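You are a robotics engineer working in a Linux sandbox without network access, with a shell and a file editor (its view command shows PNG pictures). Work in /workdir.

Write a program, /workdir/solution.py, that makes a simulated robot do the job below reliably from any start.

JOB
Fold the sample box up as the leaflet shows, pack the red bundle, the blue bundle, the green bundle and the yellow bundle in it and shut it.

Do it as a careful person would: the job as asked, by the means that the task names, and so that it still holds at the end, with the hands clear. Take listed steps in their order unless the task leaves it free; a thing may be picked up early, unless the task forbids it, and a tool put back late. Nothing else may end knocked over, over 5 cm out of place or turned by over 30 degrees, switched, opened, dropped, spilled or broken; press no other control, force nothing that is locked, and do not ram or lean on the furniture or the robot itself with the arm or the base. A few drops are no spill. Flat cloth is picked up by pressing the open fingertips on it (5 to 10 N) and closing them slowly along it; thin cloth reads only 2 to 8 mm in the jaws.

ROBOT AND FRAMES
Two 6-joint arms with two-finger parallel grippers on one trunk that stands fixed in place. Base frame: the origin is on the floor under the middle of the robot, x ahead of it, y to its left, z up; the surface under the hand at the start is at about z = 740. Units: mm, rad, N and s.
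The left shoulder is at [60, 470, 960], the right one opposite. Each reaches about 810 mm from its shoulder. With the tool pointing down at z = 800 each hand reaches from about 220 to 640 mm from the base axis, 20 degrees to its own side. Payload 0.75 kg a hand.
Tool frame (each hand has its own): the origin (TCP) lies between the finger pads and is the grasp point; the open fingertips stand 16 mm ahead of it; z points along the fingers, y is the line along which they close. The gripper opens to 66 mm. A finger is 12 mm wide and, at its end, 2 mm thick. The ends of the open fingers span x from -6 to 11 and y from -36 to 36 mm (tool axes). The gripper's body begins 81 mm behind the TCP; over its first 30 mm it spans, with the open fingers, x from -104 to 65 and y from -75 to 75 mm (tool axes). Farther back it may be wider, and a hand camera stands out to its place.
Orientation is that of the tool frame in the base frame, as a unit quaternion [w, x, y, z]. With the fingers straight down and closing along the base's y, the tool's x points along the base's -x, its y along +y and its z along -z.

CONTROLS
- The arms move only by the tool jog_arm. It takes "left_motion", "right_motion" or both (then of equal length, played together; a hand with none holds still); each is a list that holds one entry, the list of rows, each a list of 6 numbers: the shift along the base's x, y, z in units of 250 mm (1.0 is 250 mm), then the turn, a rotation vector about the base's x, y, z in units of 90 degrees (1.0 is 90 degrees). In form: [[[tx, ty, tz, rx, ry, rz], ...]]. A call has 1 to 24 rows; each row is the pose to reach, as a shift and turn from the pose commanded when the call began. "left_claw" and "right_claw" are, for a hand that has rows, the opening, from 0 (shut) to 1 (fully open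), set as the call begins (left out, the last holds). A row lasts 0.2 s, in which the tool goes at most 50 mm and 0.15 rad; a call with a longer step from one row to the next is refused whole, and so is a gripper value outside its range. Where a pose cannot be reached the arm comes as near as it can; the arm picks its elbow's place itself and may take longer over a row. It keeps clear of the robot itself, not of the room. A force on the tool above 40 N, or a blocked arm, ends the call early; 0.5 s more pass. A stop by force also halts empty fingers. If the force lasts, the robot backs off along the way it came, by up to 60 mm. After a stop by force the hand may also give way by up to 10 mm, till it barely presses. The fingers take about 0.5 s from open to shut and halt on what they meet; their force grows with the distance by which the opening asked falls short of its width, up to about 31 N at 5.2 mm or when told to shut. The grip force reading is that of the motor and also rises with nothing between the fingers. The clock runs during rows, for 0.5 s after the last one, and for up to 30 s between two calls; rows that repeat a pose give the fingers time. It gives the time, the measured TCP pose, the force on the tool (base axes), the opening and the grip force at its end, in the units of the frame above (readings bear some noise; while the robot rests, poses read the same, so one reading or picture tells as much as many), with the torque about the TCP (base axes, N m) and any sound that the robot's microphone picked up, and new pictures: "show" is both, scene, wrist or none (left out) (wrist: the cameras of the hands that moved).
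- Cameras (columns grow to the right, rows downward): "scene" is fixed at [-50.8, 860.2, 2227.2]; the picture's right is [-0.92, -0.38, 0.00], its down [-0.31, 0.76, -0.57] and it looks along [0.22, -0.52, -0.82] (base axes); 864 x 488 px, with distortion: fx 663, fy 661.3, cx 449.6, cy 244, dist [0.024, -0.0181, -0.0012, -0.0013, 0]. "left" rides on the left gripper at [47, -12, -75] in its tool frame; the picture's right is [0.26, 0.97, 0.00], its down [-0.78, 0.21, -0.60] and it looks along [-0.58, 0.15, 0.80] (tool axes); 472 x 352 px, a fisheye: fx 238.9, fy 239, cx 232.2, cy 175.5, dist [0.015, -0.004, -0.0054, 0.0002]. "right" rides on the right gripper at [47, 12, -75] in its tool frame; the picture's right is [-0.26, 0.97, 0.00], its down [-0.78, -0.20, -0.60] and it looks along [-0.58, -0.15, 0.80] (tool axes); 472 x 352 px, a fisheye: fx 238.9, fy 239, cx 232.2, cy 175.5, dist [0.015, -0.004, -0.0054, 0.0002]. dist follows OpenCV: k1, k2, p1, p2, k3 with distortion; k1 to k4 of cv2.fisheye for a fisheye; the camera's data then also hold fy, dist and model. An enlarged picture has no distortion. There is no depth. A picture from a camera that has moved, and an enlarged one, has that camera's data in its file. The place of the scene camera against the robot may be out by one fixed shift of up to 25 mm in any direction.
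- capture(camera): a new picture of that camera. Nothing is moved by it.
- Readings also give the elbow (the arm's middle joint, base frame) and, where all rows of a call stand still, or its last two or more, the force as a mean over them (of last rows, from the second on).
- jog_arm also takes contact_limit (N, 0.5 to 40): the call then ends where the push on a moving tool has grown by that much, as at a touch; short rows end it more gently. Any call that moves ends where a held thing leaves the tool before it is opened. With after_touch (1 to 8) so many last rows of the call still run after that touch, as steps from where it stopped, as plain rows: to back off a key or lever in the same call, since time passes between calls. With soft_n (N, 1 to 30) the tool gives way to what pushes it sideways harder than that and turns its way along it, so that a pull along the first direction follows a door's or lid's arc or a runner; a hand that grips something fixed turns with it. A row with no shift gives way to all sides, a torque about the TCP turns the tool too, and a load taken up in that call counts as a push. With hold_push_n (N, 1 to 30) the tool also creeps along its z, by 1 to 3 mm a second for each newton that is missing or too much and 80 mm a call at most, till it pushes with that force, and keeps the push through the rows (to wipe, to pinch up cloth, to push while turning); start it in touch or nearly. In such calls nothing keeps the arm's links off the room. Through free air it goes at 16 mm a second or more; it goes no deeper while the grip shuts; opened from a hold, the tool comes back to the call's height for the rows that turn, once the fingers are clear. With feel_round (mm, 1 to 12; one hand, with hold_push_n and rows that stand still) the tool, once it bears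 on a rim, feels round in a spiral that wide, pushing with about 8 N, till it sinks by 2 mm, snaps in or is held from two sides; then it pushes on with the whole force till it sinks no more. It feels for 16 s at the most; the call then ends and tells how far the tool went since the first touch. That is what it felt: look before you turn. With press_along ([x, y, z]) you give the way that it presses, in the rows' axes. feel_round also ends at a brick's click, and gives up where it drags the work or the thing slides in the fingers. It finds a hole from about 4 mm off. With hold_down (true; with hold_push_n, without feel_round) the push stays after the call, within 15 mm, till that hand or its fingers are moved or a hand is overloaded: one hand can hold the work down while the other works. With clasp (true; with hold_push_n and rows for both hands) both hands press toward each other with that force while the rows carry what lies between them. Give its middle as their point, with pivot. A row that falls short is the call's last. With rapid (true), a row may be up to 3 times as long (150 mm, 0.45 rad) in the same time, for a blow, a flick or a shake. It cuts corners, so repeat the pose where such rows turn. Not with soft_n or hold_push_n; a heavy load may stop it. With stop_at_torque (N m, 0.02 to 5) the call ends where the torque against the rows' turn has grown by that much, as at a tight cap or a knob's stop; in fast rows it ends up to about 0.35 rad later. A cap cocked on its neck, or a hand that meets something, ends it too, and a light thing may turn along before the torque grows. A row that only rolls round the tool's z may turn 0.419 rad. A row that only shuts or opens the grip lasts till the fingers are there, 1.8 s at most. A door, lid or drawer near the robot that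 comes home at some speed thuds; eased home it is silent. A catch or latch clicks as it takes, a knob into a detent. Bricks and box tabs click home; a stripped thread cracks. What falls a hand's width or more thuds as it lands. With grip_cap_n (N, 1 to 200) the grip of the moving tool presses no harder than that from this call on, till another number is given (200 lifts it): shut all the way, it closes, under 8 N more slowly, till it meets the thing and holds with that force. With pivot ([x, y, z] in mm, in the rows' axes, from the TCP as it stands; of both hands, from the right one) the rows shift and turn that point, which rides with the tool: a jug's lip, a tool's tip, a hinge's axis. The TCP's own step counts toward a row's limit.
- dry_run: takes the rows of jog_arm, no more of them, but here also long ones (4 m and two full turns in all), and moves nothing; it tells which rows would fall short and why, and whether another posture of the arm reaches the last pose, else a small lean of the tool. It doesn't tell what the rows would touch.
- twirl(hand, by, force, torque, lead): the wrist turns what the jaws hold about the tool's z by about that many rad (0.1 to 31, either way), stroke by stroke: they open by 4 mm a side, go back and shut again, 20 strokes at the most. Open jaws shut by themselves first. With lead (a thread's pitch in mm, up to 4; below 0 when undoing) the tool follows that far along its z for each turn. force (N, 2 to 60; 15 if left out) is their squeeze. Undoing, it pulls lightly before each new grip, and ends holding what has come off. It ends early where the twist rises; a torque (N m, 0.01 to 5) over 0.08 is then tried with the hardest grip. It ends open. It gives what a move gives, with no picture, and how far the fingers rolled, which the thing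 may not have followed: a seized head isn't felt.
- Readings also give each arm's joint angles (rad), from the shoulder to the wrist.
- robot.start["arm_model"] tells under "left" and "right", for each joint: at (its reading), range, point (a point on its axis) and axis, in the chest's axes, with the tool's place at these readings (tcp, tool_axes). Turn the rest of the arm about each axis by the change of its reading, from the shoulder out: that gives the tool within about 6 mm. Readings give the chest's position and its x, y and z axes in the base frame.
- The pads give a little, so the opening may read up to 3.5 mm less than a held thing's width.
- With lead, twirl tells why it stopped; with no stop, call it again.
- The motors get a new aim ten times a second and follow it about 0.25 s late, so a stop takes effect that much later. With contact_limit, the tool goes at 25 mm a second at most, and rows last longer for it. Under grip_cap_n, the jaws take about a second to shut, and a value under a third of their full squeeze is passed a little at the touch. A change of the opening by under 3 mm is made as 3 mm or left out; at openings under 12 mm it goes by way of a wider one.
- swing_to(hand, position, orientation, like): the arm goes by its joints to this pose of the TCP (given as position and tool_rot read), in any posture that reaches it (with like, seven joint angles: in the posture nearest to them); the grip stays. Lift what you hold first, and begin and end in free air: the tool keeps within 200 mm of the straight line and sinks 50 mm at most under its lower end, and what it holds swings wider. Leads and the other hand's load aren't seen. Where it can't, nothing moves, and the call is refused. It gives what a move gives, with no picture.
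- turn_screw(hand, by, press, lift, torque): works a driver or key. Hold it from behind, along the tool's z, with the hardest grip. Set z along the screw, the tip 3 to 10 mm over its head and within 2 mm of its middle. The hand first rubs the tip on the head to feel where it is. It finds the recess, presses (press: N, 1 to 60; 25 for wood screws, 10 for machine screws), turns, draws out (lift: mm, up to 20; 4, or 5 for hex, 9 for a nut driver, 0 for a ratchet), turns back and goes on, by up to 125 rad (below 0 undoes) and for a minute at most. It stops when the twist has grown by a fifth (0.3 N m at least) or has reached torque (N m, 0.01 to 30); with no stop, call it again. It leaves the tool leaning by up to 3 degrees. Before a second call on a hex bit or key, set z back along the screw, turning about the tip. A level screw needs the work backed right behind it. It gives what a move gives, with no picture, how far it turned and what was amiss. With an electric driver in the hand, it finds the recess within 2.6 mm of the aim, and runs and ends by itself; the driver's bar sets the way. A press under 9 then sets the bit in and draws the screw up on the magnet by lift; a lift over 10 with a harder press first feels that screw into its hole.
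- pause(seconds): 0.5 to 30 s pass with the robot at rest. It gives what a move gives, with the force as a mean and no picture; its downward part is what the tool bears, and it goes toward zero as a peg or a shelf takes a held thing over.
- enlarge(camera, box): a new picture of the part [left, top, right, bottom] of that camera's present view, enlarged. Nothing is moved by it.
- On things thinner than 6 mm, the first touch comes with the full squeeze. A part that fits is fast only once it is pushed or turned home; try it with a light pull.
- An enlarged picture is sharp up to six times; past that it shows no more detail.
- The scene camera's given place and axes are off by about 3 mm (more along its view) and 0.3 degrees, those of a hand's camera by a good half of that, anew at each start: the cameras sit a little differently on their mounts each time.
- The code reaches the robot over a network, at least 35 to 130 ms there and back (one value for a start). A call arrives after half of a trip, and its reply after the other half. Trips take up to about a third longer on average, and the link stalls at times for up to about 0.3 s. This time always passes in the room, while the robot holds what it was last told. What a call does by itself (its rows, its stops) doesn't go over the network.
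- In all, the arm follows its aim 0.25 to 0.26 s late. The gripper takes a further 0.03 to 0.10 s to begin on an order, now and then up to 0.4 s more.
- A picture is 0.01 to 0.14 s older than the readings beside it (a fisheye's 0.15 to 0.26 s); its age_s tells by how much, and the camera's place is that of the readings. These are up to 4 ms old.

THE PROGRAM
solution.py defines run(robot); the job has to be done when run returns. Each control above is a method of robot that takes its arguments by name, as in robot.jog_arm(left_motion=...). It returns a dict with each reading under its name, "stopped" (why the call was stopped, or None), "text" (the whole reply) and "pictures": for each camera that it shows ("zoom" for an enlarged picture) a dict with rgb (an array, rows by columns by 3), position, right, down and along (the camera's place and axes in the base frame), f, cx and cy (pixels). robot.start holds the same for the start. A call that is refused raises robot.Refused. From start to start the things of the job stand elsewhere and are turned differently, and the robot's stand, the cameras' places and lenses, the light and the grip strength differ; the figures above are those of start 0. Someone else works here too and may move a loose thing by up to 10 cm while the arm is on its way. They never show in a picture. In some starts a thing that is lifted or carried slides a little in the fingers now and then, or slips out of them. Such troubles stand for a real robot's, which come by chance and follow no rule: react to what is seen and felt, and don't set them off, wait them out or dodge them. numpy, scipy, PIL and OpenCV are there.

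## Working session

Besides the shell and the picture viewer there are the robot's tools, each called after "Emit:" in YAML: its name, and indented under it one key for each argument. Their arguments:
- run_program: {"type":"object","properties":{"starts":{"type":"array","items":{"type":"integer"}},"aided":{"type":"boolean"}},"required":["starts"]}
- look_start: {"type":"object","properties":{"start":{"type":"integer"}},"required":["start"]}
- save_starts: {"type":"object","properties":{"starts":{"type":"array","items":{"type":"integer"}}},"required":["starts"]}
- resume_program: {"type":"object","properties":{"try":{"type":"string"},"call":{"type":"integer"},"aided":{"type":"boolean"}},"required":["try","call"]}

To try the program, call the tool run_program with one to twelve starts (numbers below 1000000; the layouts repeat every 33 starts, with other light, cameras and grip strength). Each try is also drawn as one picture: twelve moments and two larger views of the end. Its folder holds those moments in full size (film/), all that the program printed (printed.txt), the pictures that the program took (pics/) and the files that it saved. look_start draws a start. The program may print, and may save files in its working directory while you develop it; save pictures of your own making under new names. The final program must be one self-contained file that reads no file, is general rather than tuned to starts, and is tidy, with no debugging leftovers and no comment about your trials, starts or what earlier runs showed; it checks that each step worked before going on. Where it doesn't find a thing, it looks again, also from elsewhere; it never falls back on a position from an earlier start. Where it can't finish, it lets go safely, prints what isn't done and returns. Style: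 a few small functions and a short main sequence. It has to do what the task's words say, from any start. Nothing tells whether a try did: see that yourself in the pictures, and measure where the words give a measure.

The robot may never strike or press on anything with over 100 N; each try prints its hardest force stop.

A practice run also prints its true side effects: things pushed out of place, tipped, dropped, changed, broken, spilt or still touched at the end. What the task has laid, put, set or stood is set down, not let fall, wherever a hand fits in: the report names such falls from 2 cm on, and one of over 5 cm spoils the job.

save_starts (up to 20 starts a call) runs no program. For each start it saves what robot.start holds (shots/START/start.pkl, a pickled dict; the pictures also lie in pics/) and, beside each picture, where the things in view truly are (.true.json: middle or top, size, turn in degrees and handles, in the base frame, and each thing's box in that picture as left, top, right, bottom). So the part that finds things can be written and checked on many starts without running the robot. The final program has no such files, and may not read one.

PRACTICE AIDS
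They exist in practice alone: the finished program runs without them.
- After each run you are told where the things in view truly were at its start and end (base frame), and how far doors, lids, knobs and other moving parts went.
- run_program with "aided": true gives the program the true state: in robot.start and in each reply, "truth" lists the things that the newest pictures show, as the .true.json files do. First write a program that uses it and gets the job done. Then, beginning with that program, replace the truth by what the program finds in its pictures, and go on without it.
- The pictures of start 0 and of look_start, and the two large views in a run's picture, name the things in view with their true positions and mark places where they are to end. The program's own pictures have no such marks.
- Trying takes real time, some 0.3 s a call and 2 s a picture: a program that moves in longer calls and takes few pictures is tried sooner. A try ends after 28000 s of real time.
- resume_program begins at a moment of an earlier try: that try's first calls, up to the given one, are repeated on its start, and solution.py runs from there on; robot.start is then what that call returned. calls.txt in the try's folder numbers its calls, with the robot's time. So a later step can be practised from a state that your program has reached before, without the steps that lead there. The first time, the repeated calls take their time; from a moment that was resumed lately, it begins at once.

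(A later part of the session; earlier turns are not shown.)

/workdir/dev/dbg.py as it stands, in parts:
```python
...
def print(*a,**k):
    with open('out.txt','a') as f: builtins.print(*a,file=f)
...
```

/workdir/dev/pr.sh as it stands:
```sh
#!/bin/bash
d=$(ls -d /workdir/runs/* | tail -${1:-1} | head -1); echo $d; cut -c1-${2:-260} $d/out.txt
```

```bash
cd /workdir/dev; cat base.py model.py arm.py
```

```text
import numpy as np, cv2
from scipy.spatial.transform import Rotation
TABLE=740.
UP=np.array([0,0,1.])
def A(*a): return np.array(a,float)
def unit(v): return np.asarray(v,float)/np.linalg.norm(v)
def rv(R): return Rotation.from_matrix(R).as_rotvec()
def Rv(v): return Rotation.from_rotvec(v).as_matrix()
def Rx(a): return Rv([np.radians(a),0,0])
def Ry(a): return Rv([0,np.radians(a),0])
def Rz(a): return Rv([0,0,np.radians(a)])
def sind(a): return np.sin(np.radians(a))
def cosd(a): return np.cos(np.radians(a))
DOWN=np.diag([-1.,1,-1])
def mirrored(half): return half+[(-x,y) for x,y in half[::-1]]
def blank_panels():
    P={'base':(None,(0,0),(0,1),mirrored([(96.5,-91.6),(96.5,91.6)])),
       'FW':('base',(0,-91.6),(0,-1),mirrored([(98,-140.6),(98,-97),(96.5,-91.6)])),
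       'WT':('FW',(0,-140.6),(0,-1),mirrored([(94,-147.5),(94,-140.6)])),
       'IW':('WT',(0,-147.5),(0,-1),mirrored([(36,-194.3),(37,-196),(70,-196),(71,-194.3),(91,-194.3),(94,-147.5)])),
       'BW':('base',(0,91.6),(0,1),mirrored([(96.5,91.6),(96.5,140.6)])),
       'LD':('BW',(0,140.6),(0,1),mirrored([(92.6,140.6),(92.6,313.6)])),
       'FL':('LD',(0,313.6),(0,1),mirrored([(87.3,313.6),(75.7,354.3)]))}
    for n,s in(('R',1),('L',-1)):
        side=lambda pts:[(s*x,y) for x,y in pts][::s]
        P[n+'S']=('base',(s*96.5,0),(s,0),side([(96.5,-88.8),(145.8,-88.8),(145.8,88.8),(96.5,88.8)]))
        P[n+'F']=(n+'S',(s*122,-88.1),(0,-1),side([(99.7,-148.3),(133.8,-148.3),(143.6,-128.5),(143.6,-88.8),(99.7,-88.8)]))
        P[n+'B']=(n+'S',(s*122,88.1),(0,1),side([(99.7,88.8),(143.6,88.8),(143.6,125),(133.8,144.7),(99.7,144.7)]))
        P[n+'W']=('LD',(s*92.1,227),(s,0),side([(92.6,147.4),(101,149),(109,154),(117,163),(124,175),(133,192),(133,291),(92.6,307.3)]))
    return P
PANELS=blank_panels(); NAMES=list(PANELS); HINGES=NAMES[1:]
SLOTS=[[(s*x,y) for x,y in [(35,-87.4),(35,-82.8),(71.5,-82.8),(71.5,-87.4)]][::s] for s in(1,-1)]
def panel_frames(ang):
    F={'base':(np.eye(3),np.array([0,0,1.5]))}
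    for n in HINGES:
        parent,pivot,out,_=PANELS[n]; R,t=F[parent]; c=np.array([*pivot,0.])
        Q=Rv(np.cross([*out,0],UP)*np.radians(ang.get(n,0)))
        F[n]=(R@Q,t+R@(c-Q@c))
    return F
def inside(poly,xy):
    a=np.array(poly,float); b=np.roll(a,-1,0); x,y=xy[:,:1],xy[:,1:2]
    cross=((a[:,1]>y)!=(b[:,1]>y))&(x<(b[:,0]-a[:,0])*(y-a[:,1])/(b[:,1]-a[:,1]+1e-12)+a[:,0])
    return cross.sum(1)%2==1
def edge_samples(step=5):
    S=[]
    for k,n in enumerate(NAMES):
        for poly in [PANELS[n][3]]+(SLOTS if n=='base' else []):
            for a,b in zip(poly,poly[1:]+poly[:1]):
                a,b=np.array(a,float),np.array(b,float); L=np.linalg.norm(b-a)
                if L<4.7: continue
                d=(b-a)/L; m=max(1,int(L/step))
                for u in (np.arange(m)+.5)/m:
                    p=a+(b-a)*u; o=np.array([d[1],-d[0]])
                    joined=any(inside(PANELS[j][3],(p+o*0.8)[None])[0] for j in NAMES if j!=n and(PANELS[j][0]==n or PANELS[n][0]==j))
                    if not joined: S.append((k,*p,*o))
    return np.array(S)
EDGES=edge_samples()
def carried(n): return [n]+[d for c in HINGES if PANELS[c][0]==n for d in carried(c)]
MOVES=np.array([[n in carried(h) for h in HINGES] for n in NAMES])
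def lens(c,d):
    x,y,z=d[...,0],d[...,1],d[...,2]; m=c.get('model')
    if m=='fisheye':
        r=np.hypot(x,y); th=np.arctan2(r,z); k=c['dist']; t2=np.minimum(th*th,1.7)
        s=th*(1+t2*(k[0]+t2*(k[1]+t2*(k[2]+t2*k[3]))))/np.maximum(r,1e-9); u,v=x*s,y*s
    else:
        z=np.maximum(z,1e-3); u,v=x/z,y/z
        if m=='radial':
            k1,k2,p1,p2,k3=c['dist']; r2=np.minimum(u*u+v*v,1.5); s=1+r2*(k1+r2*(k2+r2*k3))
            u,v=u*s+2*p1*u*v+p2*(r2+2*u*u), v*s+p1*(r2+2*v*v)+2*p2*u*v
    return np.stack([c['f']*u+c['cx'],c.get('fy',c['f'])*v+c['cy']],-1)
def cam_pose(c): return np.array(c['position'],float),Rotation.from_matrix(np.column_stack([c['right'],c['down'],c['along']])).as_matrix()
def outline(ang,eye):
    """visible silhouette samples: panel, point, outward normal, tangent, whether card lies behind"""
    F=panel_frames(ang); k=EDGES[:,0].astype(int)
    R=np.array([F[n][0] for n in NAMES])[k]; t=np.array([F[n][1] for n in NAMES])[k]
    P=np.einsum('nij,nj->ni',R[:,:,:2],EDGES[:,1:3])+t; O=np.einsum('nij,nj->ni',R[:,:,:2],EDGES[:,3:5]); N=R[:,:,2]
    v=eye-P; face=np.sign((v*N).sum(1)); cut=np.sign((v*O).sum(1))
    P=P-N*(1.5*face*cut)[:,None]; T=np.cross(N,O)
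    v=eye-P; W=np.cross(T,v); W/=np.linalg.norm(W,axis=1)[:,None]
    W*=np.sign((W*(O*0.5-N*(0.5*face*cut)[:,None])).sum(1))[:,None]
    hidden=np.zeros(len(P),bool); backed=hidden.copy()
    for j,n in enumerate(NAMES):
        Rj,tj=F[n]; e=(eye-tj)@Rj
        for off in(0.7,2.5):
            Q=(P+W*off-tj)@Rj; s=(e[2]-1.5*np.sign(e[2]))/(e[2]-Q[:,2]+1e-9)
            hit=inside(PANELS[n][3],e[:2]+(Q[:,:2]-e[:2])*s[:,None])&(s>0)&(k!=j)
            hidden|=hit&(s<1.004); backed|=hit
    m=~hidden
    return k[m],P[m],W[m],T[m],backed[m],F
JOINTS=[0,1,3,4,5,6]
TIP=16.
STIFF=A(60,200,175,60,60,15)
FRICTION=A(4,11.5,9,3,2.7,5)/1000
SAG=A(0,36,31,70,70,0)/1e6
class Arm:
    def __init__(self,name,start):
        m=start['arm_model'][name]; chest=A(0,0,start['chest position'][2])
        self.name=name; self.q0=A(*m['at'])[JOINTS]; self.limits=A(*m['range'])[JOINTS]
        self.points=A(*m['point'])[JOINTS]+chest; self.axes=[unit(m['axis'][j]) for j in JOINTS]
        self.R0=Rotation.from_matrix(A(*m['tool_axes']).T).as_matrix(); self.p0=A(*m['tcp'])+chest+self.R0[:,2]*TIP
        self.cal=np.zeros(12); self.slip=np.zeros(6); self.force=np.zeros(3); self.trim=np.zeros(6)
        self.q=self.goal=self.sent=self.q0.copy()
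    point=np.zeros(3)
    def chain(self,q,point=np.zeros(3)):
        R,t,points,axes=np.eye(3),np.zeros(3),[],[]
        for a,p,d in zip(self.axes,self.points,q-self.q0):
            points.append(R@p+t); axes.append(R@a)
            K=A([0,-a[2],a[1]],[a[2],0,-a[0]],[-a[1],a[0],0]); Q=np.eye(3)+np.sin(d)*K+(1-np.cos(d))*K@K
            t=t+R@(p-Q@p); R=R@Q
        p=R@(self.p0+self.R0@point)+t; axes=np.array(axes)
        return p,R@self.R0,np.vstack([np.cross(axes,p-np.array(points)).T,axes.T])
    def pose(self,q=None):
        p,R,_=self.chain((self.q if q is None else q)+self.cal[:6],self.point)
        return p+self.cal[6:9],R
    def solve(self,p,R,q):
        W=A(1,1,1,100,100,100); q=q+self.cal[:6]
        for _ in range(60):
            pp,RR,J=self.chain(q,self.point); e=np.r_[p-self.cal[6:9]-pp,rv(R@RR.T)]*W
            if np.linalg.norm(e)<0.05: break
            J=J*W[:,None]; d=np.linalg.solve(J.T@J+np.eye(6)*10,J.T@e)
            q=np.clip(q+d*min(1,0.3/np.abs(d).max()),self.limits[:,0]+self.cal[:6]+A(.1,.1,.25,.1,.1,.05),self.limits[:,1]+self.cal[:6]-.05)
        return q-self.cal[:6],np.linalg.norm(e)
    def command(self,q,force):
        self.slip=np.clip(self.slip+(q-self.goal)/0.002,-1,1); self.goal=q; self.force=force
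        p,R,J=self.chain(q); lever=J[2]+np.cross(J[3:].T,-130*R[:,2])[:,2]
        return q+SAG*lever+FRICTION*self.slip+self.chain(q,self.point)[2][:3].T@force/1000/STIFF+self.trim
    def effort(self):
        J=self.chain(self.q)[2][:3]; W=1/(FRICTION*STIFF)
        return self.force+np.linalg.lstsq((J*W).T/1000,(self.trim+self.goal-self.q)*STIFF*W,rcond=None)[0]
    def tcp(self,q):
        p,R,_=self.chain(q); return p-R[:,2]*TIP,R
    def camera(self,pic,q):
        p,R,_=self.chain(q,self.point); pt,Rt=self.pose(q); E=Rt@R.T; c,C=cam_pose(pic)
        return pt+E@(c-p)+Rt@self.cal[9:],E@C
class Rig:
    def __init__(self,robot):
        self.robot=robot; self.arms=[Arm(n,robot.start) for n in('left','right')]; self.read(robot.start); self.heard=[]
    def read(self,reply):
        self.reply=reply
        for a in self.arms: a.q=A(*reply[a.name+'_joint angles'])[JOINTS]
    def call(self,name,**args):
        reply=getattr(self.robot,name)(**args)
        if 'left_joint angles' in reply: self.read(reply)
        return reply
    def swing(self,arm,p,R):
        q=arm.solve(p,R,arm.q)[0]; arm.goal=arm.q; arm.sent=arm.command(q,np.zeros(3)); p,R=arm.tcp(arm.sent)
        x,y,z,w=Rotation.from_matrix(R).as_quat()
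        self.call('swing_to',hand=arm.name,position=p.tolist(),orientation=[w,x,y,z],like=np.insert(arm.sent,2,0).tolist())
    def move(self,paths,step=30.,hold=0,claw=None,**options):
        paths={a:(p if isinstance(p,list) else [p]) for a,p in paths.items()}
        joints={a:[] for a in paths}
        for i in range(max(map(len,paths.values()))):
            legs={a:(*a.pose(a.goal),a.force,*(*path[min(i,len(path)-1)],np.zeros(3))[:3]) for a,path in paths.items()}
            n=int(max(max(np.linalg.norm(p1-p0)/step,np.linalg.norm(rv(R1@R0.T))/0.09,np.linalg.norm(f1-f0)/5) for p0,R0,f0,p1,R1,f1 in legs.values()))+1
            for a,(p0,R0,f0,p1,R1,f1) in legs.items():
                for u in np.arange(1,n+1)/n:
                    q,miss=a.solve(p0+(p1-p0)*u,Rv(rv(R1@R0.T)*u)@R0,a.goal)
                    if miss>2 and u==1: print('   MISS',a.name,round(miss,1),p1)
                    joints[a].append(a.command(q,f0+(f1-f0)*u))
        return self.play({a:q+q[-1:]*hold for a,q in joints.items()},claw or {},**options)
    def servo(self,paths,gain=0.8,**options):
        for i in range(max(map(len,paths.values()))):
            if not self.move({a:p[min(i,len(p)-1)] for a,p in paths.items()},**options): return False
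            for a in paths: a.trim=a.trim+gain*(a.goal-a.q)
        return True
    def play(self,joints,claw,**options):
        last={a:a.sent for a in joints}; fine={a:[] for a in joints}
        for row in zip(*joints.values()):
            ends=[(a.tcp(last[a]),a.tcp(q)) for a,q in zip(joints,row)]
            n=int(max(max(np.linalg.norm(p1-p0)/47,np.linalg.norm(rv(R1@R0.T))/0.14) for (p0,R0),(p1,R1) in ends))+1
            for a,q in zip(joints,row): fine[a]+=list(np.linspace(last[a],q,n+1)[1:]); last[a]=q
        joints=fine
        for first in range(0,len(next(iter(joints.values()))),24):
            args=dict(options)
            for a,qs in joints.items():
                p0,R0=a.tcp(a.sent); qs=qs[first:first+24]; a.sent=qs[-1]
                args[a.name+'_motion']=[[[*((p-p0)/250).tolist(),*(rv(R@R0.T)/(np.pi/2)).tolist()] for p,R in map(a.tcp,qs)]]
                if a in claw: args[a.name+'_claw']=float(np.clip(claw[a]/66,0,1))
            reply=self.call('jog_arm',**args)
            short=[v for k,v in reply.items() if 'out of reach' in k]
            if reply['stopped'] or short:
                print('   STOP',reply['stopped'],short)
                for a in joints: a.goal=a.q; a.force=np.zeros(3); a.slip=a.slip*0; a.trim=a.trim*0; a.sent=a.command(a.q,a.force)
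                return False
        return True
    def snap(self,arm):
        pic=self.call('capture',camera=arm.name)['pictures'][arm.name]
        return pic,arm.q.copy()
```

```bash
cd /workdir/dev; cat ops.py aid.py dbg.py e11.py e12.py
```

```text
FRONT=np.array([[0,-1,0],[-1,0,0],[0,0,-1.]]).T
class Box:
    def __init__(self,xyyaw):
        self.place(xyyaw); self.ang={n:0. for n in HINGES}; self.most=dict(self.ang)
    def place(self,v): self.v=A(*v); self.o,self.B=A(v[0],v[1],TABLE),Rv(UP*v[2])
    def at(self,p,R,f=(0,0,0)): return self.o+self.B@A(*p),self.B@R,self.B@A(*f)
    def hinge(self,n,along):
        """pivot point, outward direction, inward normal and axis of a crease"""
        parent,pivot,out,_=PANELS[n]; R,t=panel_frames(self.ang)[parent]; u=A(*out,0)
        c=A(along,pivot[1],0) if out[1] else A(pivot[0],along,0)
        return R@c+t,R@u,R[:,2],R@np.cross(u,UP)
def hand(arm,lean=0,yaw=0):
    s=1 if arm.name=='left' else -1
    return Rx(s*lean)@Rz(yaw+90-90*s)@FRONT
def finger(arm,R,toward,width):
    """control the lower tip corner of the finger that lies in the given direction"""
    arm.point=A(2.5-4.5*np.clip(R[2,0]*10,-1,1),np.sign(R[:,1]@toward)*width/2,0)
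REACH={'S':49.3,'W':41,'L':40.7}
def seq(*ps): return {a:[p[a] for p in ps] for a in ps[0]}
def drag(g,box,spots,goal,N=6):
    """spots: arm -> (x, y) on a flat part"""
    for a in spots: a.point=A(2.5,0,0)
    def poses(b,z,push=0,pull=None): 
        out={a:b.at((*spots[a],z),hand(a,10),(0,0,-push)) for a in spots}
        return {a:(p,R,f+(pull[a] if pull else 0)) for a,(p,R,f) in out.items()}
    g.move(seq(poses(box,70),poses(box,12)),claw={a:0 for a in spots},grip_cap_n=200)
    g.move(seq(poses(box,3),poses(box,3,N)),step=10)
    end=Box(goal); way={a:poses(end,3)[a][0]-poses(box,3)[a][0] for a in spots}; pull={a:0.6*N*w/max(np.linalg.norm(w),2) for a,w in way.items()}
    g.move(seq(poses(box,3,N,pull),poses(end,3,N,pull)),step=12)
    g.move(seq(poses(end,3,N),poses(end,3),poses(end,70)),step=20)
    box.place(goal)
def ratchet(g,box,jobs,roll,look):
    """jobs: arm -> (panel, along, R, r)"""
    spot={}; press={a:13. for a in jobs}
    def poses(z,tilt,load=0,pull=0):
        out={}
        for a,(n,along,R,r) in jobs.items():
            c,u,_,h=box.hinge(n,along); p=spot.get(a,c-u*11); p=A(p[0],p[1],z)
            out[a]=box.at(p,Rv(h*(np.radians(tilt)-3.5/(r+14)))@R,-load*press[a]*UP-pull*u)
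        return out
    def jaws(more): return {a:j[3]+more for a,j in jobs.items()}
    def pivot(w):
        for a,(n,along,R,r) in jobs.items():
            finger(a,R,-box.hinge(n,along)[1],w[a]); spot[a]=(a.pose(a.goal)[0]-box.o)@box.B
    def widths(more): return {a:g.reply[a.name+'_gripper_width']+more for a in jobs}
    def show(tag): return str(tag)+' '+' '.join('%s w%.0f F%.0f a%s'%(j[0],widths(0)[a],g.reply[a.name+'_contact_force'][2],ang(g,j[0])) for a,j in jobs.items())+' | '
    pivot(jaws(16.7)); spot.clear()
    g.move(poses(70,0),claw=jaws(16.7),grip_cap_n=200,step=20); look()
    g.move(seq(poses(20,0),poses(8,0),poses(2.5,0),poses(2.5,0,1)),step=15)
    pivot(jaws(9))
    g.move(poses(2.5,0,1),claw=jaws(-14),grip_cap_n=13,hold=4); log=show('shut')
    for tilts in((1,1),(2,3),(5,8),(12,16,20),(24,28),(roll,)):
        for a in jobs: press[a]=np.clip(press[a]+0.6*(24.5-g.reply[a.name+'_contact_force'][2]),12,28)
        if tilts[0]>20: pivot(widths(3))
        g.move(seq(*[poses(2.5,t,1,min(t,3)) for t in tilts]))
        if tilts[0]>10: log+=show(tilts[-1])
    g.call('pause',seconds=3)
    g.move(poses(2.5,roll/2,.6))
    g.move(seq(poses(4,roll/2),poses(14,roll/2)),claw=widths(12))
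    g.move(poses(70,0),step=15); look(); print(log+show('rest'))
    for j in jobs.values(): box.most[j[0]]=roll+2
def panel_axes(ang,n,along):
    """point on the crease, direction away from it and inner normal of a panel"""
    _,pivot,out,_=PANELS[n]; R,t=panel_frames(ang)[n]
    return R@(A(along,pivot[1],0) if out[1] else A(pivot[0],along,0))+t,R@A(*out,0),R[:,2]
def edge_contact(ang,n,along,r,depth=9):
    """where a fingertip's inner face stands that pushes a panel by its edge, and the push for unit torque"""
    c,d,w=panel_axes(ang,n,along)
    if w[2]<0.11: return c+(r-depth)*d-1.5*w,w/(r-depth)
    e=c+r*d-1.5*w; u=unit(d*[1,1,0]); depth=min(depth,e[2]-4)
    return e-depth*UP-0.114*depth*u,-u/(r*max(d[2],0.5))
def hold(g,box,arm,x,y,R,width=50,N=13):
    arm.point=A(2.5,0,0); arm.point[0]-=4.5*np.clip(R[2,0]*10,-1,1)
    g.move({arm:[box.at((x,y,80),R),box.at((x,y,15),R)]},claw={arm:width},grip_cap_n=200,step=25)
    g.move({arm:[box.at((x,y,3),R),box.at((x,y,3),R,(0,0,-N))]},step=10)
def rise(g,*arms,z=90):
    paths={}
    for a in arms:
        p,R=a.pose(a.goal); paths[a]=[(p,R),(A(p[0],p[1],TABLE+z),R)]
    g.move(paths,step=20)
def fold(g,box,arm,contact,R,start,top,torque,stride=16,wait=3):
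    """push a panel round its crease; contact(angle) gives the finger's place and the push for unit torque"""
    angles=np.arange(start-4,top+25,1.); places=np.array([contact(a)[0] for a in angles])
    p,f=contact(start); back=-8*unit(f)
    g.move({arm:[box.at(p+back+UP*60,R),box.at(p+back,R)]},step=15)
    now=start; tau=torque; log=''
    for i in range(22):
        aim=min(now+stride,top); p,f=contact(aim)
        g.move({arm:box.at(p,R,f*tau*min(1,(i+1)/2))},step=8)
        here=(arm.pose()[0]-box.o)@box.B; now=max(start,angles[np.linalg.norm(places-here,axis=1).argmin()])
        if i: tau=np.clip(tau+0.2*((p-here)@unit(f))/np.linalg.norm(f),0,4*torque)
        log+='%d:%d t%d; '%(aim,now,tau)
        if now>top-4: break
    g.call('pause',seconds=wait); print(log,tt(g.reply))
    g.move({arm:[box.at(contact(a)[0],R,contact(a)[1]*tau*l) for a,l in zip(np.linspace(now,now*0.45,8),np.linspace(1,-1,8).clip(0))]},step=12)
    return now
def fold_edge(g,box,arm,n,along,r,R,top,torque=200):
    share={'WT':0.5,'IW':0.5} if n=='IW' else {n:1}
    contact=lambda a:edge_contact({**box.ang,**{k:a*s for k,s in share.items()}},n,along,r)
    finger(arm,R,A(*PANELS[n][2],0),40); start=sum(box.ang[k] for k in share)
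    g.move({arm:box.at(contact(start)[0]+UP*80,R)},claw={arm:40},grip_cap_n=200,step=25)
    fold(g,box,arm,contact,R,start,top,torque); rise(g,arm,z=100)
def aided_look(g,box,arms=('left',)):
    def look():
        for n in arms: g.call('capture',camera=n)
        T=truth(g.reply)
        if 'box' in T:
            if 'gauge' not in g.X: g.X['gauge']=box.v[:2]-T['box'][0][:2]
            box.place([*(T['box'][0][:2]+g.X['gauge']),np.radians(T['box'][1])])
        for n in HINGES:
            if n in T: box.ang[n]=T[n]
        FRAME[0]=(box.o,box.B); g.X['box']=(box.v,box.ang,box.most)
    return look
def resumed(robot):
    g,X=restore(robot); box=Box(X['box'][0]); box.ang,box.most=X['box'][1:]; FRAME[0]=(box.o,box.B)
    return g,box,aided_look(g,box)
import builtins, pickle, base64, time
np.set_printoptions(precision=1, suppress=True, linewidth=200)
def print(*a,**k):
    with open('out.txt','a') as f: builtins.print(*a,file=f)
SHORT={'right side':'RS','left side':'LS','right front ear':'RF','left front ear':'LF','right back ear':'RB','left back ear':'LB','front wall':'FW','wall top':'WT','inner wall':'IW','back wall':'BW','lid':'LD','right lid wing':'RW','left lid wing':'LW','lid flap':'FL'}
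def truth(r):
    T={}
    for t in r.get('truth',[]):
        if t['name']=='sample box': T['box']=(t['centre'],t['yaw'],t['tilt'])
        n=t['name'][11:]
        if n in SHORT: T[SHORT[n]]=t['now']
    return T
def tt(r): return ' '.join(f'{k}={v:.0f}' if k!='box' else '%.0f,%.0f,%.0f y%.0f t%.0f'%(*v[0],v[1],v[2]) for k,v in sorted(truth(r).items()) if k=='box' or abs(v)>0.6)
def true_frame(r):
    c,y,_=truth(r)['box']; ax=[t['axis'] for t in r['truth'] if t['name'] in('sample box front wall',)]
    return A(c[0],c[1],740),Rz(y)
NCALL=[0]; LOG=[]; VERB=[1]; FRAME=[None]
_call=Rig.call
def _c(self,name,**k):
    r=_call(self,name,**k); NCALL[0]+=1
    LOG.append((name,{a:b for a,b in r.items() if a not in('pictures','text')},NCALL[0],pickle.dumps(dict(arms=state(self),n=NCALL[0],extra=getattr(self,'X',{})))))
    snd=[l for l in r.get('text','').split('\n') if 'sound' in l or 'heard' in l or 'click' in l or 'thud' in l]
    if snd: print('   SOUND',snd)
    if VERB[0] and name=='jog_arm':
        s=''
        for a in self.arms:
            if a.name+'_motion' in k:
                p=a.pose()[0]; e=p-a.pose(a.goal)[0]; F=A(*r[a.name+'_contact_force'])
                if FRAME[0] is not None: o,B=FRAME[0]; p=(p-o)@B; e=e@B; F=F@B
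                s+='%s %.1f,%.1f,%.1f e %.1f,%.1f,%.1f F %.0f,%.0f,%.0f w%.0f  '%(a.name[0],*p,*e,*F,r[a.name+'_gripper_width'])
                if a.trim.any(): s+='T %.1f,%.1f,%.1f  '%tuple(a.effort()@(FRAME[0][1] if FRAME[0] else np.eye(3)))
        print(NCALL[0],s,'|',tt(r))
    return r
Rig.call=_c
def state(g): return {a.name:{k:getattr(a,k) for k in vars(a)} for a in g.arms}
def checkpoint(g,tag,**extra):
    pickle.dump(dict(arms=state(g),n=NCALL[0],extra=extra),open(f'ck_{tag}.pkl','wb')); print('CHECKPOINT',tag,'call',NCALL[0])
def restore(robot):
    d=pickle.loads(base64.b64decode(CK)); g=Rig.__new__(Rig); g.robot=robot; g.arms=[]; g.heard=[]
    for n in('left','right'):
        a=Arm.__new__(Arm); vars(a).update(d['arms'][n]); g.arms.append(a)
    if 'left_joint angles' in robot.start: g.read(robot.start)
    else: g.reply=robot.start
    NCALL[0]=d['n']; g.X=d['extra']
    return g,d['extra']
def save(): pickle.dump(LOG,open('log.pkl','wb'))
def ang(g,n): return truth(g.reply).get(n)

T0=time.time()
def guarded(f):
    def run(robot):
        try: f(robot)
        finally: save(); print('wall',round(time.time()-T0),'calls',NCALL[0])
    return run
@guarded
def run(robot):
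    g=Rig(robot); g.X={}; L,R=g.arms; VERB[0]=0
    o,B=true_frame(robot.start)
    g.swing(L,A(350,200,1000),DOWN); g.swing(R,A(350,-200,1000),DOWN)
    box=Box(calibrate(g,A(o[0],o[1],rv(B)[2]))); look=aided_look(g,box)
    g.move({L:(A(400,150,900),Rz(-90)@DOWN),R:(A(400,-200,900),Rz(90)@DOWN)}); look(); print(g.X['gauge'],NCALL[0])
    drag(g,box,{L:(0,-40),R:(0,250)},A(368,86,np.pi)); look(); print(box.v)
    ratchet(g,box,{L:('LS',-65,hand(L),49.3),R:('LW',265,hand(R),41)},42,look,16)
    drag(g,box,{L:(0,-40),R:(0,250)},A(400,86,np.pi)); look(); print(box.v)
    ratchet(g,box,{L:('RS',-55,hand(L),49.3),R:('RW',245,hand(R),41)},42,look,14)
    print(NCALL[0])
@guarded
def run(robot):
    g,box,look=resumed(robot); L,R=g.arms; VERB[0]=0; look()
    ratchet(g,box,{L:('IW',0,hand(L,0,90),46.8),R:('FL',0,hand(R,0,-90),40.7)},40,look); print(NCALL[0])
    for n,x in(('LS',35),('RS',-35)):
        P,H=(L,R) if n=='LS' else (R,L)
        hold(g,box,H,x,0,hand(H,28)); fold_edge(g,box,P,n,0,49.3,hand(P,28),140); rise(g,H,z=100); look(); print(tt(g.reply),NCALL[0])
    for n,x in(('LW',30),('RW',-30)):
        P,H=(R,L) if n=='LW' else (L,R)
        hold(g,box,H,x,240,hand(H,28)); fold_edge(g,box,P,n,240,41,hand(P,28),160); rise(g,H,z=100); look(); print(tt(g.reply),NCALL[0])
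```

```bash
cd /workdir/dev; cat fit0.py cal0.py off.py v3.py; ls ../runs | tail -5; ls ../runs/034*; ls ../runs/034*/film | head -20; cat ../shots/22/pics/000_scene.true.json | head -c 3000
```

```text
def channels(c):
    if 'hue' not in c:
        L=np.log(cv2.GaussianBlur(c['rgb'].astype(np.float32),(0,0),0.7)+8)
        c['hue']=L[...,0]-L[...,1]; c['lum']=L.mean(2); c['sat']=L[...,1]-L[...,2]
    return c
def sample(im,uv): return cv2.remap(im,uv[...,0].astype(np.float32),uv[...,1].astype(np.float32),cv2.INTER_LINEAR,borderMode=cv2.BORDER_REPLICATE)
def fit_flat(c,p,R,dbg=False):
    channels(c); h,w=c['hue'].shape; p0,R0=p.copy(),R.copy()
    for reach in(30,30,20,14,10,7,5,3,3):
        k,P,W,T,backed,F=outline({},p)
        uv=lens(c,(P-p)@R); m=(uv>3).all(1)&(uv<[w-4,h-4]).all(1)&~backed
        P,W,T,uv=P[m],W[m],T[m],uv[m]
        if len(P)<10: return None
        G=np.stack([(lens(c,(P+e*.1-p)@R)-uv)*10 for e in np.eye(3)],-1)
        t=np.einsum('nij,nj->ni',G,T); n=np.c_[t[:,1],-t[:,0]]/np.linalg.norm(t,axis=1)[:,None]
        n*=np.sign((n*np.einsum('nij,nj->ni',G,W)).sum(1))[:,None]
        s=np.arange(-reach-2,reach+2.1,0.5); Q=uv[:,None]+n[:,None]*s[None,:,None]
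        H=sample(c['hue'],Q); S=sample(c['sat'],Q)
        g=H[:,:-8]-H[:,8:]; g1=(H[:,3:-5]-H[:,5:-3])
        ok=(H[:,:-8]>0.06)&(H[:,8:]<-0.08)
        sc=np.where(ok,g1,0)*np.exp(-(s[4:-4]/reach)**2); i=sc.argmax(1); r=np.arange(len(i)); good=(sc[r,i]>0.015)&(i>0)&(i<sc.shape[1]-1)
        i=np.clip(i,1,sc.shape[1]-2); a,b,cc=g1[r,i-1],g1[r,i],g1[r,i+1]
        d=s[4:-4][i]+0.5*np.clip(0.5*(a-cc)/(a-2*b+cc-1e-9),-1,1)
        gn=np.einsum('ni,nij->nj',n,G); J=np.c_[-gn,-np.cross(P-p,gn)][good]; d=d[good]
        if len(d)<10: return None
        prior=np.diag([1/20]*3+[1/0.08]*3)**2; x0=np.r_[p0-p,rv(R0@R.T)]; x=np.zeros(6); sg=max(reach/4,0.5)
        for it in range(5):
            wt=1/(1+((d-J@x)/(sg*(3 if it==0 else 1)))**2)**2/sg**2
            Hs=(J.T*wt)@J+prior; x=np.linalg.solve(Hs,(J.T*wt)@d+prior@x0)
        p=p+x[:3]; R=Rv(x[3:])@R
    e=d-J@x
    return p,R,(np.abs(e)<1).sum(),np.median(np.abs(e)),np.linalg.inv(Hs)
def draw(c,p,R,ang={},S=2):
    im=cv2.resize(c['rgb'],None,fx=S,fy=S,interpolation=cv2.INTER_CUBIC)
    k,P,W,T,b,F=outline(ang,p)
    for (u,v),bb in zip(lens(c,(P-p)@R),b):
        if abs(u)<5000 and abs(v)<5000: cv2.circle(im,(int((u+.5)*S),int((v+.5)*S)),1,(0,0,255) if bb else (255,0,0),-1)
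    return im
def solve_cal(g,views,box):
    sig=A(*[.012,.012,.015,.025,.025,.06],3,3,3,1.5,1.5,1.5)
    def res(x):
        out=[]; o,B=A(x[24],x[25],TABLE),Rv(UP*x[26])
        for i,a in enumerate(g.arms): a.cal=x[12*i:12*i+12]; out.append(a.cal/sig)
        for a,pic,q,p,R,W in views:
            c,C=a.camera(pic,q); out.append(W@np.r_[(c-o)@B-p,rv(B.T@C@R.T)])
        return np.concatenate(out)
    x=np.r_[g.arms[0].cal,g.arms[1].cal,box]
    for it in range(2):
        r=res(x); J=np.array([(res(x+e*1e-4)-r)/1e-4 for e in np.eye(27)]).T
        x=x-np.linalg.lstsq(J,r,rcond=None)[0]
    r=res(x); return x[24:],np.sqrt((r[24:].reshape(-1,6)**2).mean(1))
def calibrate(g,box):
    views=[]
    L,R=g.arms
    for i,(x,y,z,yaw,tx,ty) in enumerate([(400,130,920,90,0,0),(330,130,840,60,10,-15),(480,130,830,100,20,10),(420,150,820,80,-15,0),(330,140,830,20,0,10),(460,170,850,130,10,-10),(380,120,800,90,25,0)]):
        g.move({a:(A(x,s*y-40,z),Rx(-s*tx)@Ry(ty)@Rz(-s*yaw)@DOWN) for a,s in((L,1),(R,-1))},hold=1)
        for a in g.arms:
            pic,q=g.snap(a); o,B=A(*box[:2],TABLE),Rv(UP*box[2]); c,C=a.camera(pic,q)
            r=fit_flat(pic,(c-o)@B,B.T@C)
            if r is None or r[2]<60: print('bad view'); continue
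            W=np.linalg.cholesky(np.linalg.inv(r[4]+np.diag(A(.4,.4,.4,.002,.002,.002)**2))).T
            views.append((a,pic,q,r[0],r[1],W))
        box,rms=solve_cal(g,views,box)
    print('cal',box[:2],np.degrees(box[2]),rms,[np.r_[a.cal[:6]*1000,a.cal[6:]] for a in g.arms])
    return box
import pickle,sys,glob
exec(open('base.py').read()+open('model.py').read()+open('arm.py').read())
np.set_printoptions(precision=2,suppress=True,linewidth=200)
S=pickle.load(open('../shots/0/start.pkl','rb'))
L,R=Arm('left',S),Arm('right',S)
exec(open('off.py').read()+open('fit0.py').read())
import json
from PIL import Image
def load(f):
    c=json.load(open(f.replace('.png','.json'))); c['rgb']=np.array(Image.open(f).convert('RGB')); return c
def getstate(run,n):
    LOG=pickle.load(open(glob.glob('../runs/%s*'%run)[0]+'/log.pkl','rb')); l=[l for l in LOG if l[2]==n][0]; d=pickle.loads(l[3])
    for a in(L,R): vars(a).update(d['arms'][a.name])
    return l[1],d['extra']
if __name__=='__main__':
  fs=sorted(glob.glob('../runs/026_start13/pics/*left.png'))[-6:]
  for f,n in zip(fs,(25,27,38,49,60,70)):
    r,X=getstate('026',n+1 if n<70 else n); v=X['box'][0]; r,_=getstate('026',n); pic=load(f)
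    o,B=A(v[0],v[1],740),Rv(UP*v[2]); c,C=L.camera(pic,L.q); p0,R0=(c-o)@B,B.T@C
    res=fit_flat(pic,p0,R0)
    print(f[-14:],n,res[0]-p0,np.degrees(rv(res[1]@R0.T)),res[2],np.degrees(np.sqrt(np.diag(res[4])[3:])))
031_start1
031_start22
032_start22
033_start22
034_start22
calls.txt
film
film.png
log.pkl
out.txt
pics
printed.txt
solution.py
00_65s.png
01_77s.png
02_84s.png
03_98s.png
04_114s.png
05_131s.png
06_138s.png
07_156s.png
08_177s.png
09_197s.png
10_207s.png
11_228s.png
{"time_s": 0.0, "things": [{"name": "sample box", "centre": [466.0, 52.0, 741.0], "size": [193.0, 183.0, 3.0], "yaw": -178.0, "tilt": 0, "foot_top_z": [740.0, 743.0], "box": [383, 234, 488, 318]}, {"name": "bundle", "centre": [358.0, 374.0, 752.0], "size": [73.0, 45.0, 25.0], "yaw": 55.0, "tilt": 0, "foot_top_z": [740.0, 765.0], "box": [413, 407, 460, 455]}, {"name": "sample box inside", "top": [466.0, 51.0, 743.0], "size": [166.0, 146.0], "yaw": -178.0}, {"name": "bundle", "centre": [468.0, 373.0, 752.0], "size": [73.0, 45.0, 25.0], "yaw": -111.0, "tilt": 0, "foot_top_z": [740.0, 765.0], "box": [356, 386, 401, 434]}, {"name": "bundle", "centre": [384.0, -366.0, 752.0], "size": [73.0, 45.0, 25.0], "yaw": 105.0, "tilt": 0, "foot_top_z": [740.0, 765.0]}, {"name": "bundle", "centre": [566.0, -363.0, 752.0], "size": [73.0, 45.0, 25.0], "yaw": 108.0, "tilt": 0, "foot_top_z": [740.0, 765.0], "box": [444, 137, 460, 157]}, {"name": "sample box right lid wing", "centre": [365.0, -183.0, 741.0], "handles": [[351.0, -194.0, 741.0]], "moves": "turns", "axis": [-0.04, 1.0, 0.0], "pivot": [384.0, -179.0, 741.0], "now": 0.0, "shut_open": [90.0, 0.0], "box": [493, 211, 512, 234]}, {"name": "sample box right back ear", "centre": [350.0, -68.0, 741.0], "handles": [[355.0, -89.0, 741.0]], "moves": "turns", "axis":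 [-1.0, -0.04, 0.0], "pivot": [348.0, -41.0, 741.0], "now": 0.0, "shut_open": [90.0, 0.0], "box": [490, 235, 510, 256]}, {"name": "sample box right front ear", "centre": [340.0, 165.0, 741.0], "handles": [[343.0, 187.0, 741.0]], "moves": "turns", "axis": [1.0, 0.04, 0.0], "pivot": [340.0, 135.0, 741.0], "now": -0.0, "shut_open": [90.0, 0.0], "box": [465, 317, 491, 347]}, {"name": "sample box inner wall", "centre": [458.0, 224.0, 741.0], "handles": [[458.0, 240.0, 741.0]], "moves": "turns", "axis": [1.0, 0.04, 0.0], "pivot": [459.0, 200.0, 741.0], "now": 0.0, "shut_open": [90.0, 0.0], "box": [368, 320, 461, 363]}, {"name": "sample box wall top", "centre": [460.0, 196.0, 741.0], "moves": "turns", "axis": [1.0, 0.04, 0.0], "pivot": [460.0, 193.0, 741.0], "now": -0.0, "shut_open": [90.0, 0.0], "box": [374, 317, 462, 341]}, {"name": "sample box front wall", "centre": [461.0, 169.0, 741.0], "moves": "turns", "axis": [1.0, 0.04, 0.0], "pivot": [462.0, 144.0, 741.0], "now": -0.0, "shut_open": [90.0, 0.0], "box": [374, 297, 470, 340]}, {"name": "sample box lid", "centre": [476.0, -175.0, 741.0], "moves": "turns", "axis": [-1.0, -0.04, 0.0], "pivot": [472.0, -88.0, 741.0], "now": 0.0, "shut_open": [90.0, 0.0], "box": [418, 174, 457, 228]}, {"name": "sample box back wall", "centre": [471.0, -64.0, 741.0], "moves": "turns", "axis": [-1.0, -0.04, 0.0], "pivot": [470.0, -39.0, 741.0], "now": -0.0, "shut_open": [90.0, 0.0], "box": [410, 219, 492, 251]}, {"name": "sample box right side", "centre": [345.0, 47.0, 741.0], "moves": "turns", "axis": [-0.04, 1.0, 0.0], "pivot": [369.0, 48.0, 741.0], "now": 0.0, "shut_open": [90.0, 0.0], "box": [470, 252, 508, 323]}, {"name": "s
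```

View /workdir/start0/pics/000_scene.png

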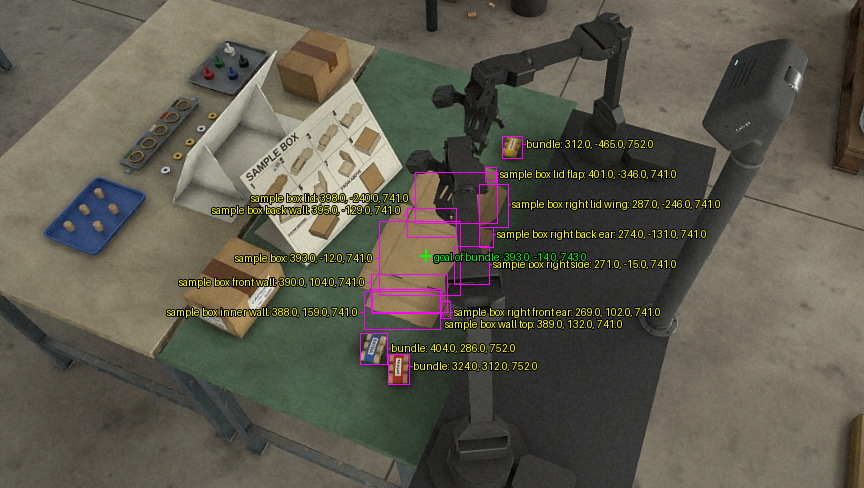

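```bash
cd /workdir/dev; ./pr.sh 1 330 | head -20; python3 -c "
from PIL import Image
im=Image.open('../runs/034_start22/film.png'); print(im.size)
im=Image.open('../runs/034_start22/film/05_131s.png'); print(im.size)"
```

```text
/workdir/runs/034_start22
shut IW w53 F25 a0.1 FL w45 F22 a0.0 | 20 IW w44 F22 a17.2 FL w44 F24 a23.0 | 28 IW w44 F28 a25.0 FL w43 F24 a31.7 | 40 IW w44 F24 a37.1 FL w39 F23 a41.7 | rest IW w53 F-3 a16.9 FL w50 F-4 a19.7 | 
87
33:32 t200; 48:47 t205; 63:63 t209; 79:79 t208; 95:98 t194; 114:121 t154; 137:129 t195; 140:130 t246; 140:130 t296; 140:129 t352; 140:132 t394; 140:133 t431; 140:133 t465; 140:136 t485;  IW=17 LB=-5 LF=-5 LS=137 RS=17 WT=-1 408,92,741 y-178 t0
IW=17 LB=-1 LF=-1 LS=80 RS=17 WT=-1 408,92,741 y-178 t0 110
   STOP stopped in row 3 (right hand): the force on the tool passed its limit at 40 N (the readings are from after the stop) (hand on the other arm); the commanded pose is now the measured one []
32:59 t200; 75:111 t0; 127:126 t6; 140:131 t61; 140:131 t113; 140:132 t157; 140:134 t189; 140:135 t213; 140:137 t226;  IW=17 LB=-1 LF=-1 LS=80 RS=16 WT=-1 433,89,742 y-179 t0
IW=17 LB=-1 LF=-1 LS=80 RS=16 WT=-1 433,89,742 y-179 t0 128
   MISS left 241.3 [ 408.  -153.9  820. ]
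   MISS left 255.6 [ 408.  -153.9  755. ]
   STOP stopped in row 8 (left hand): the force on the tool passed its limit at 40 N (the readings are from after the stop) (hand on the other arm); the commanded pose is now the measured one ['row 7 (row 7: the arm would meet the other arm; short by 8.0 mm and 0.0 rad)']
   MISS left 129.1 [ 408.  -153.9  743. ]
   MISS left 129.1 [ 408.  -153.9  743. ]
   STOP None ['row 8 (row 8: the arm would meet the other arm; short by 12.0 mm and 0.0 rad)']
   STOP None ['row 4 (row 4: the arm would meet the other arm; short by 22.0 mm and 0.0 rad)']
   STOP None ['row 1 (row 1: the arm would meet the other arm; short by 16.0 mm and 0.0 rad)']
   STOP None ['row 1 (row 1: the arm would meet the other arm; short by 10.0 mm and 0.0 rad)']
28:156 t200;  LB=-1 LS=80 LW=13 RS=16 RW=14 433,89,742 y-179 t0
   STOP None ['row 1 (row 1: the arm would meet the other arm; short by 14.0 mm and 0.0 rad)']
   STOP None ['row 2 (row 2: the arm would meet the other arm; short by 26.0 mm and 0.017 rad)']
(1280, 1000)
(640, 400)
```

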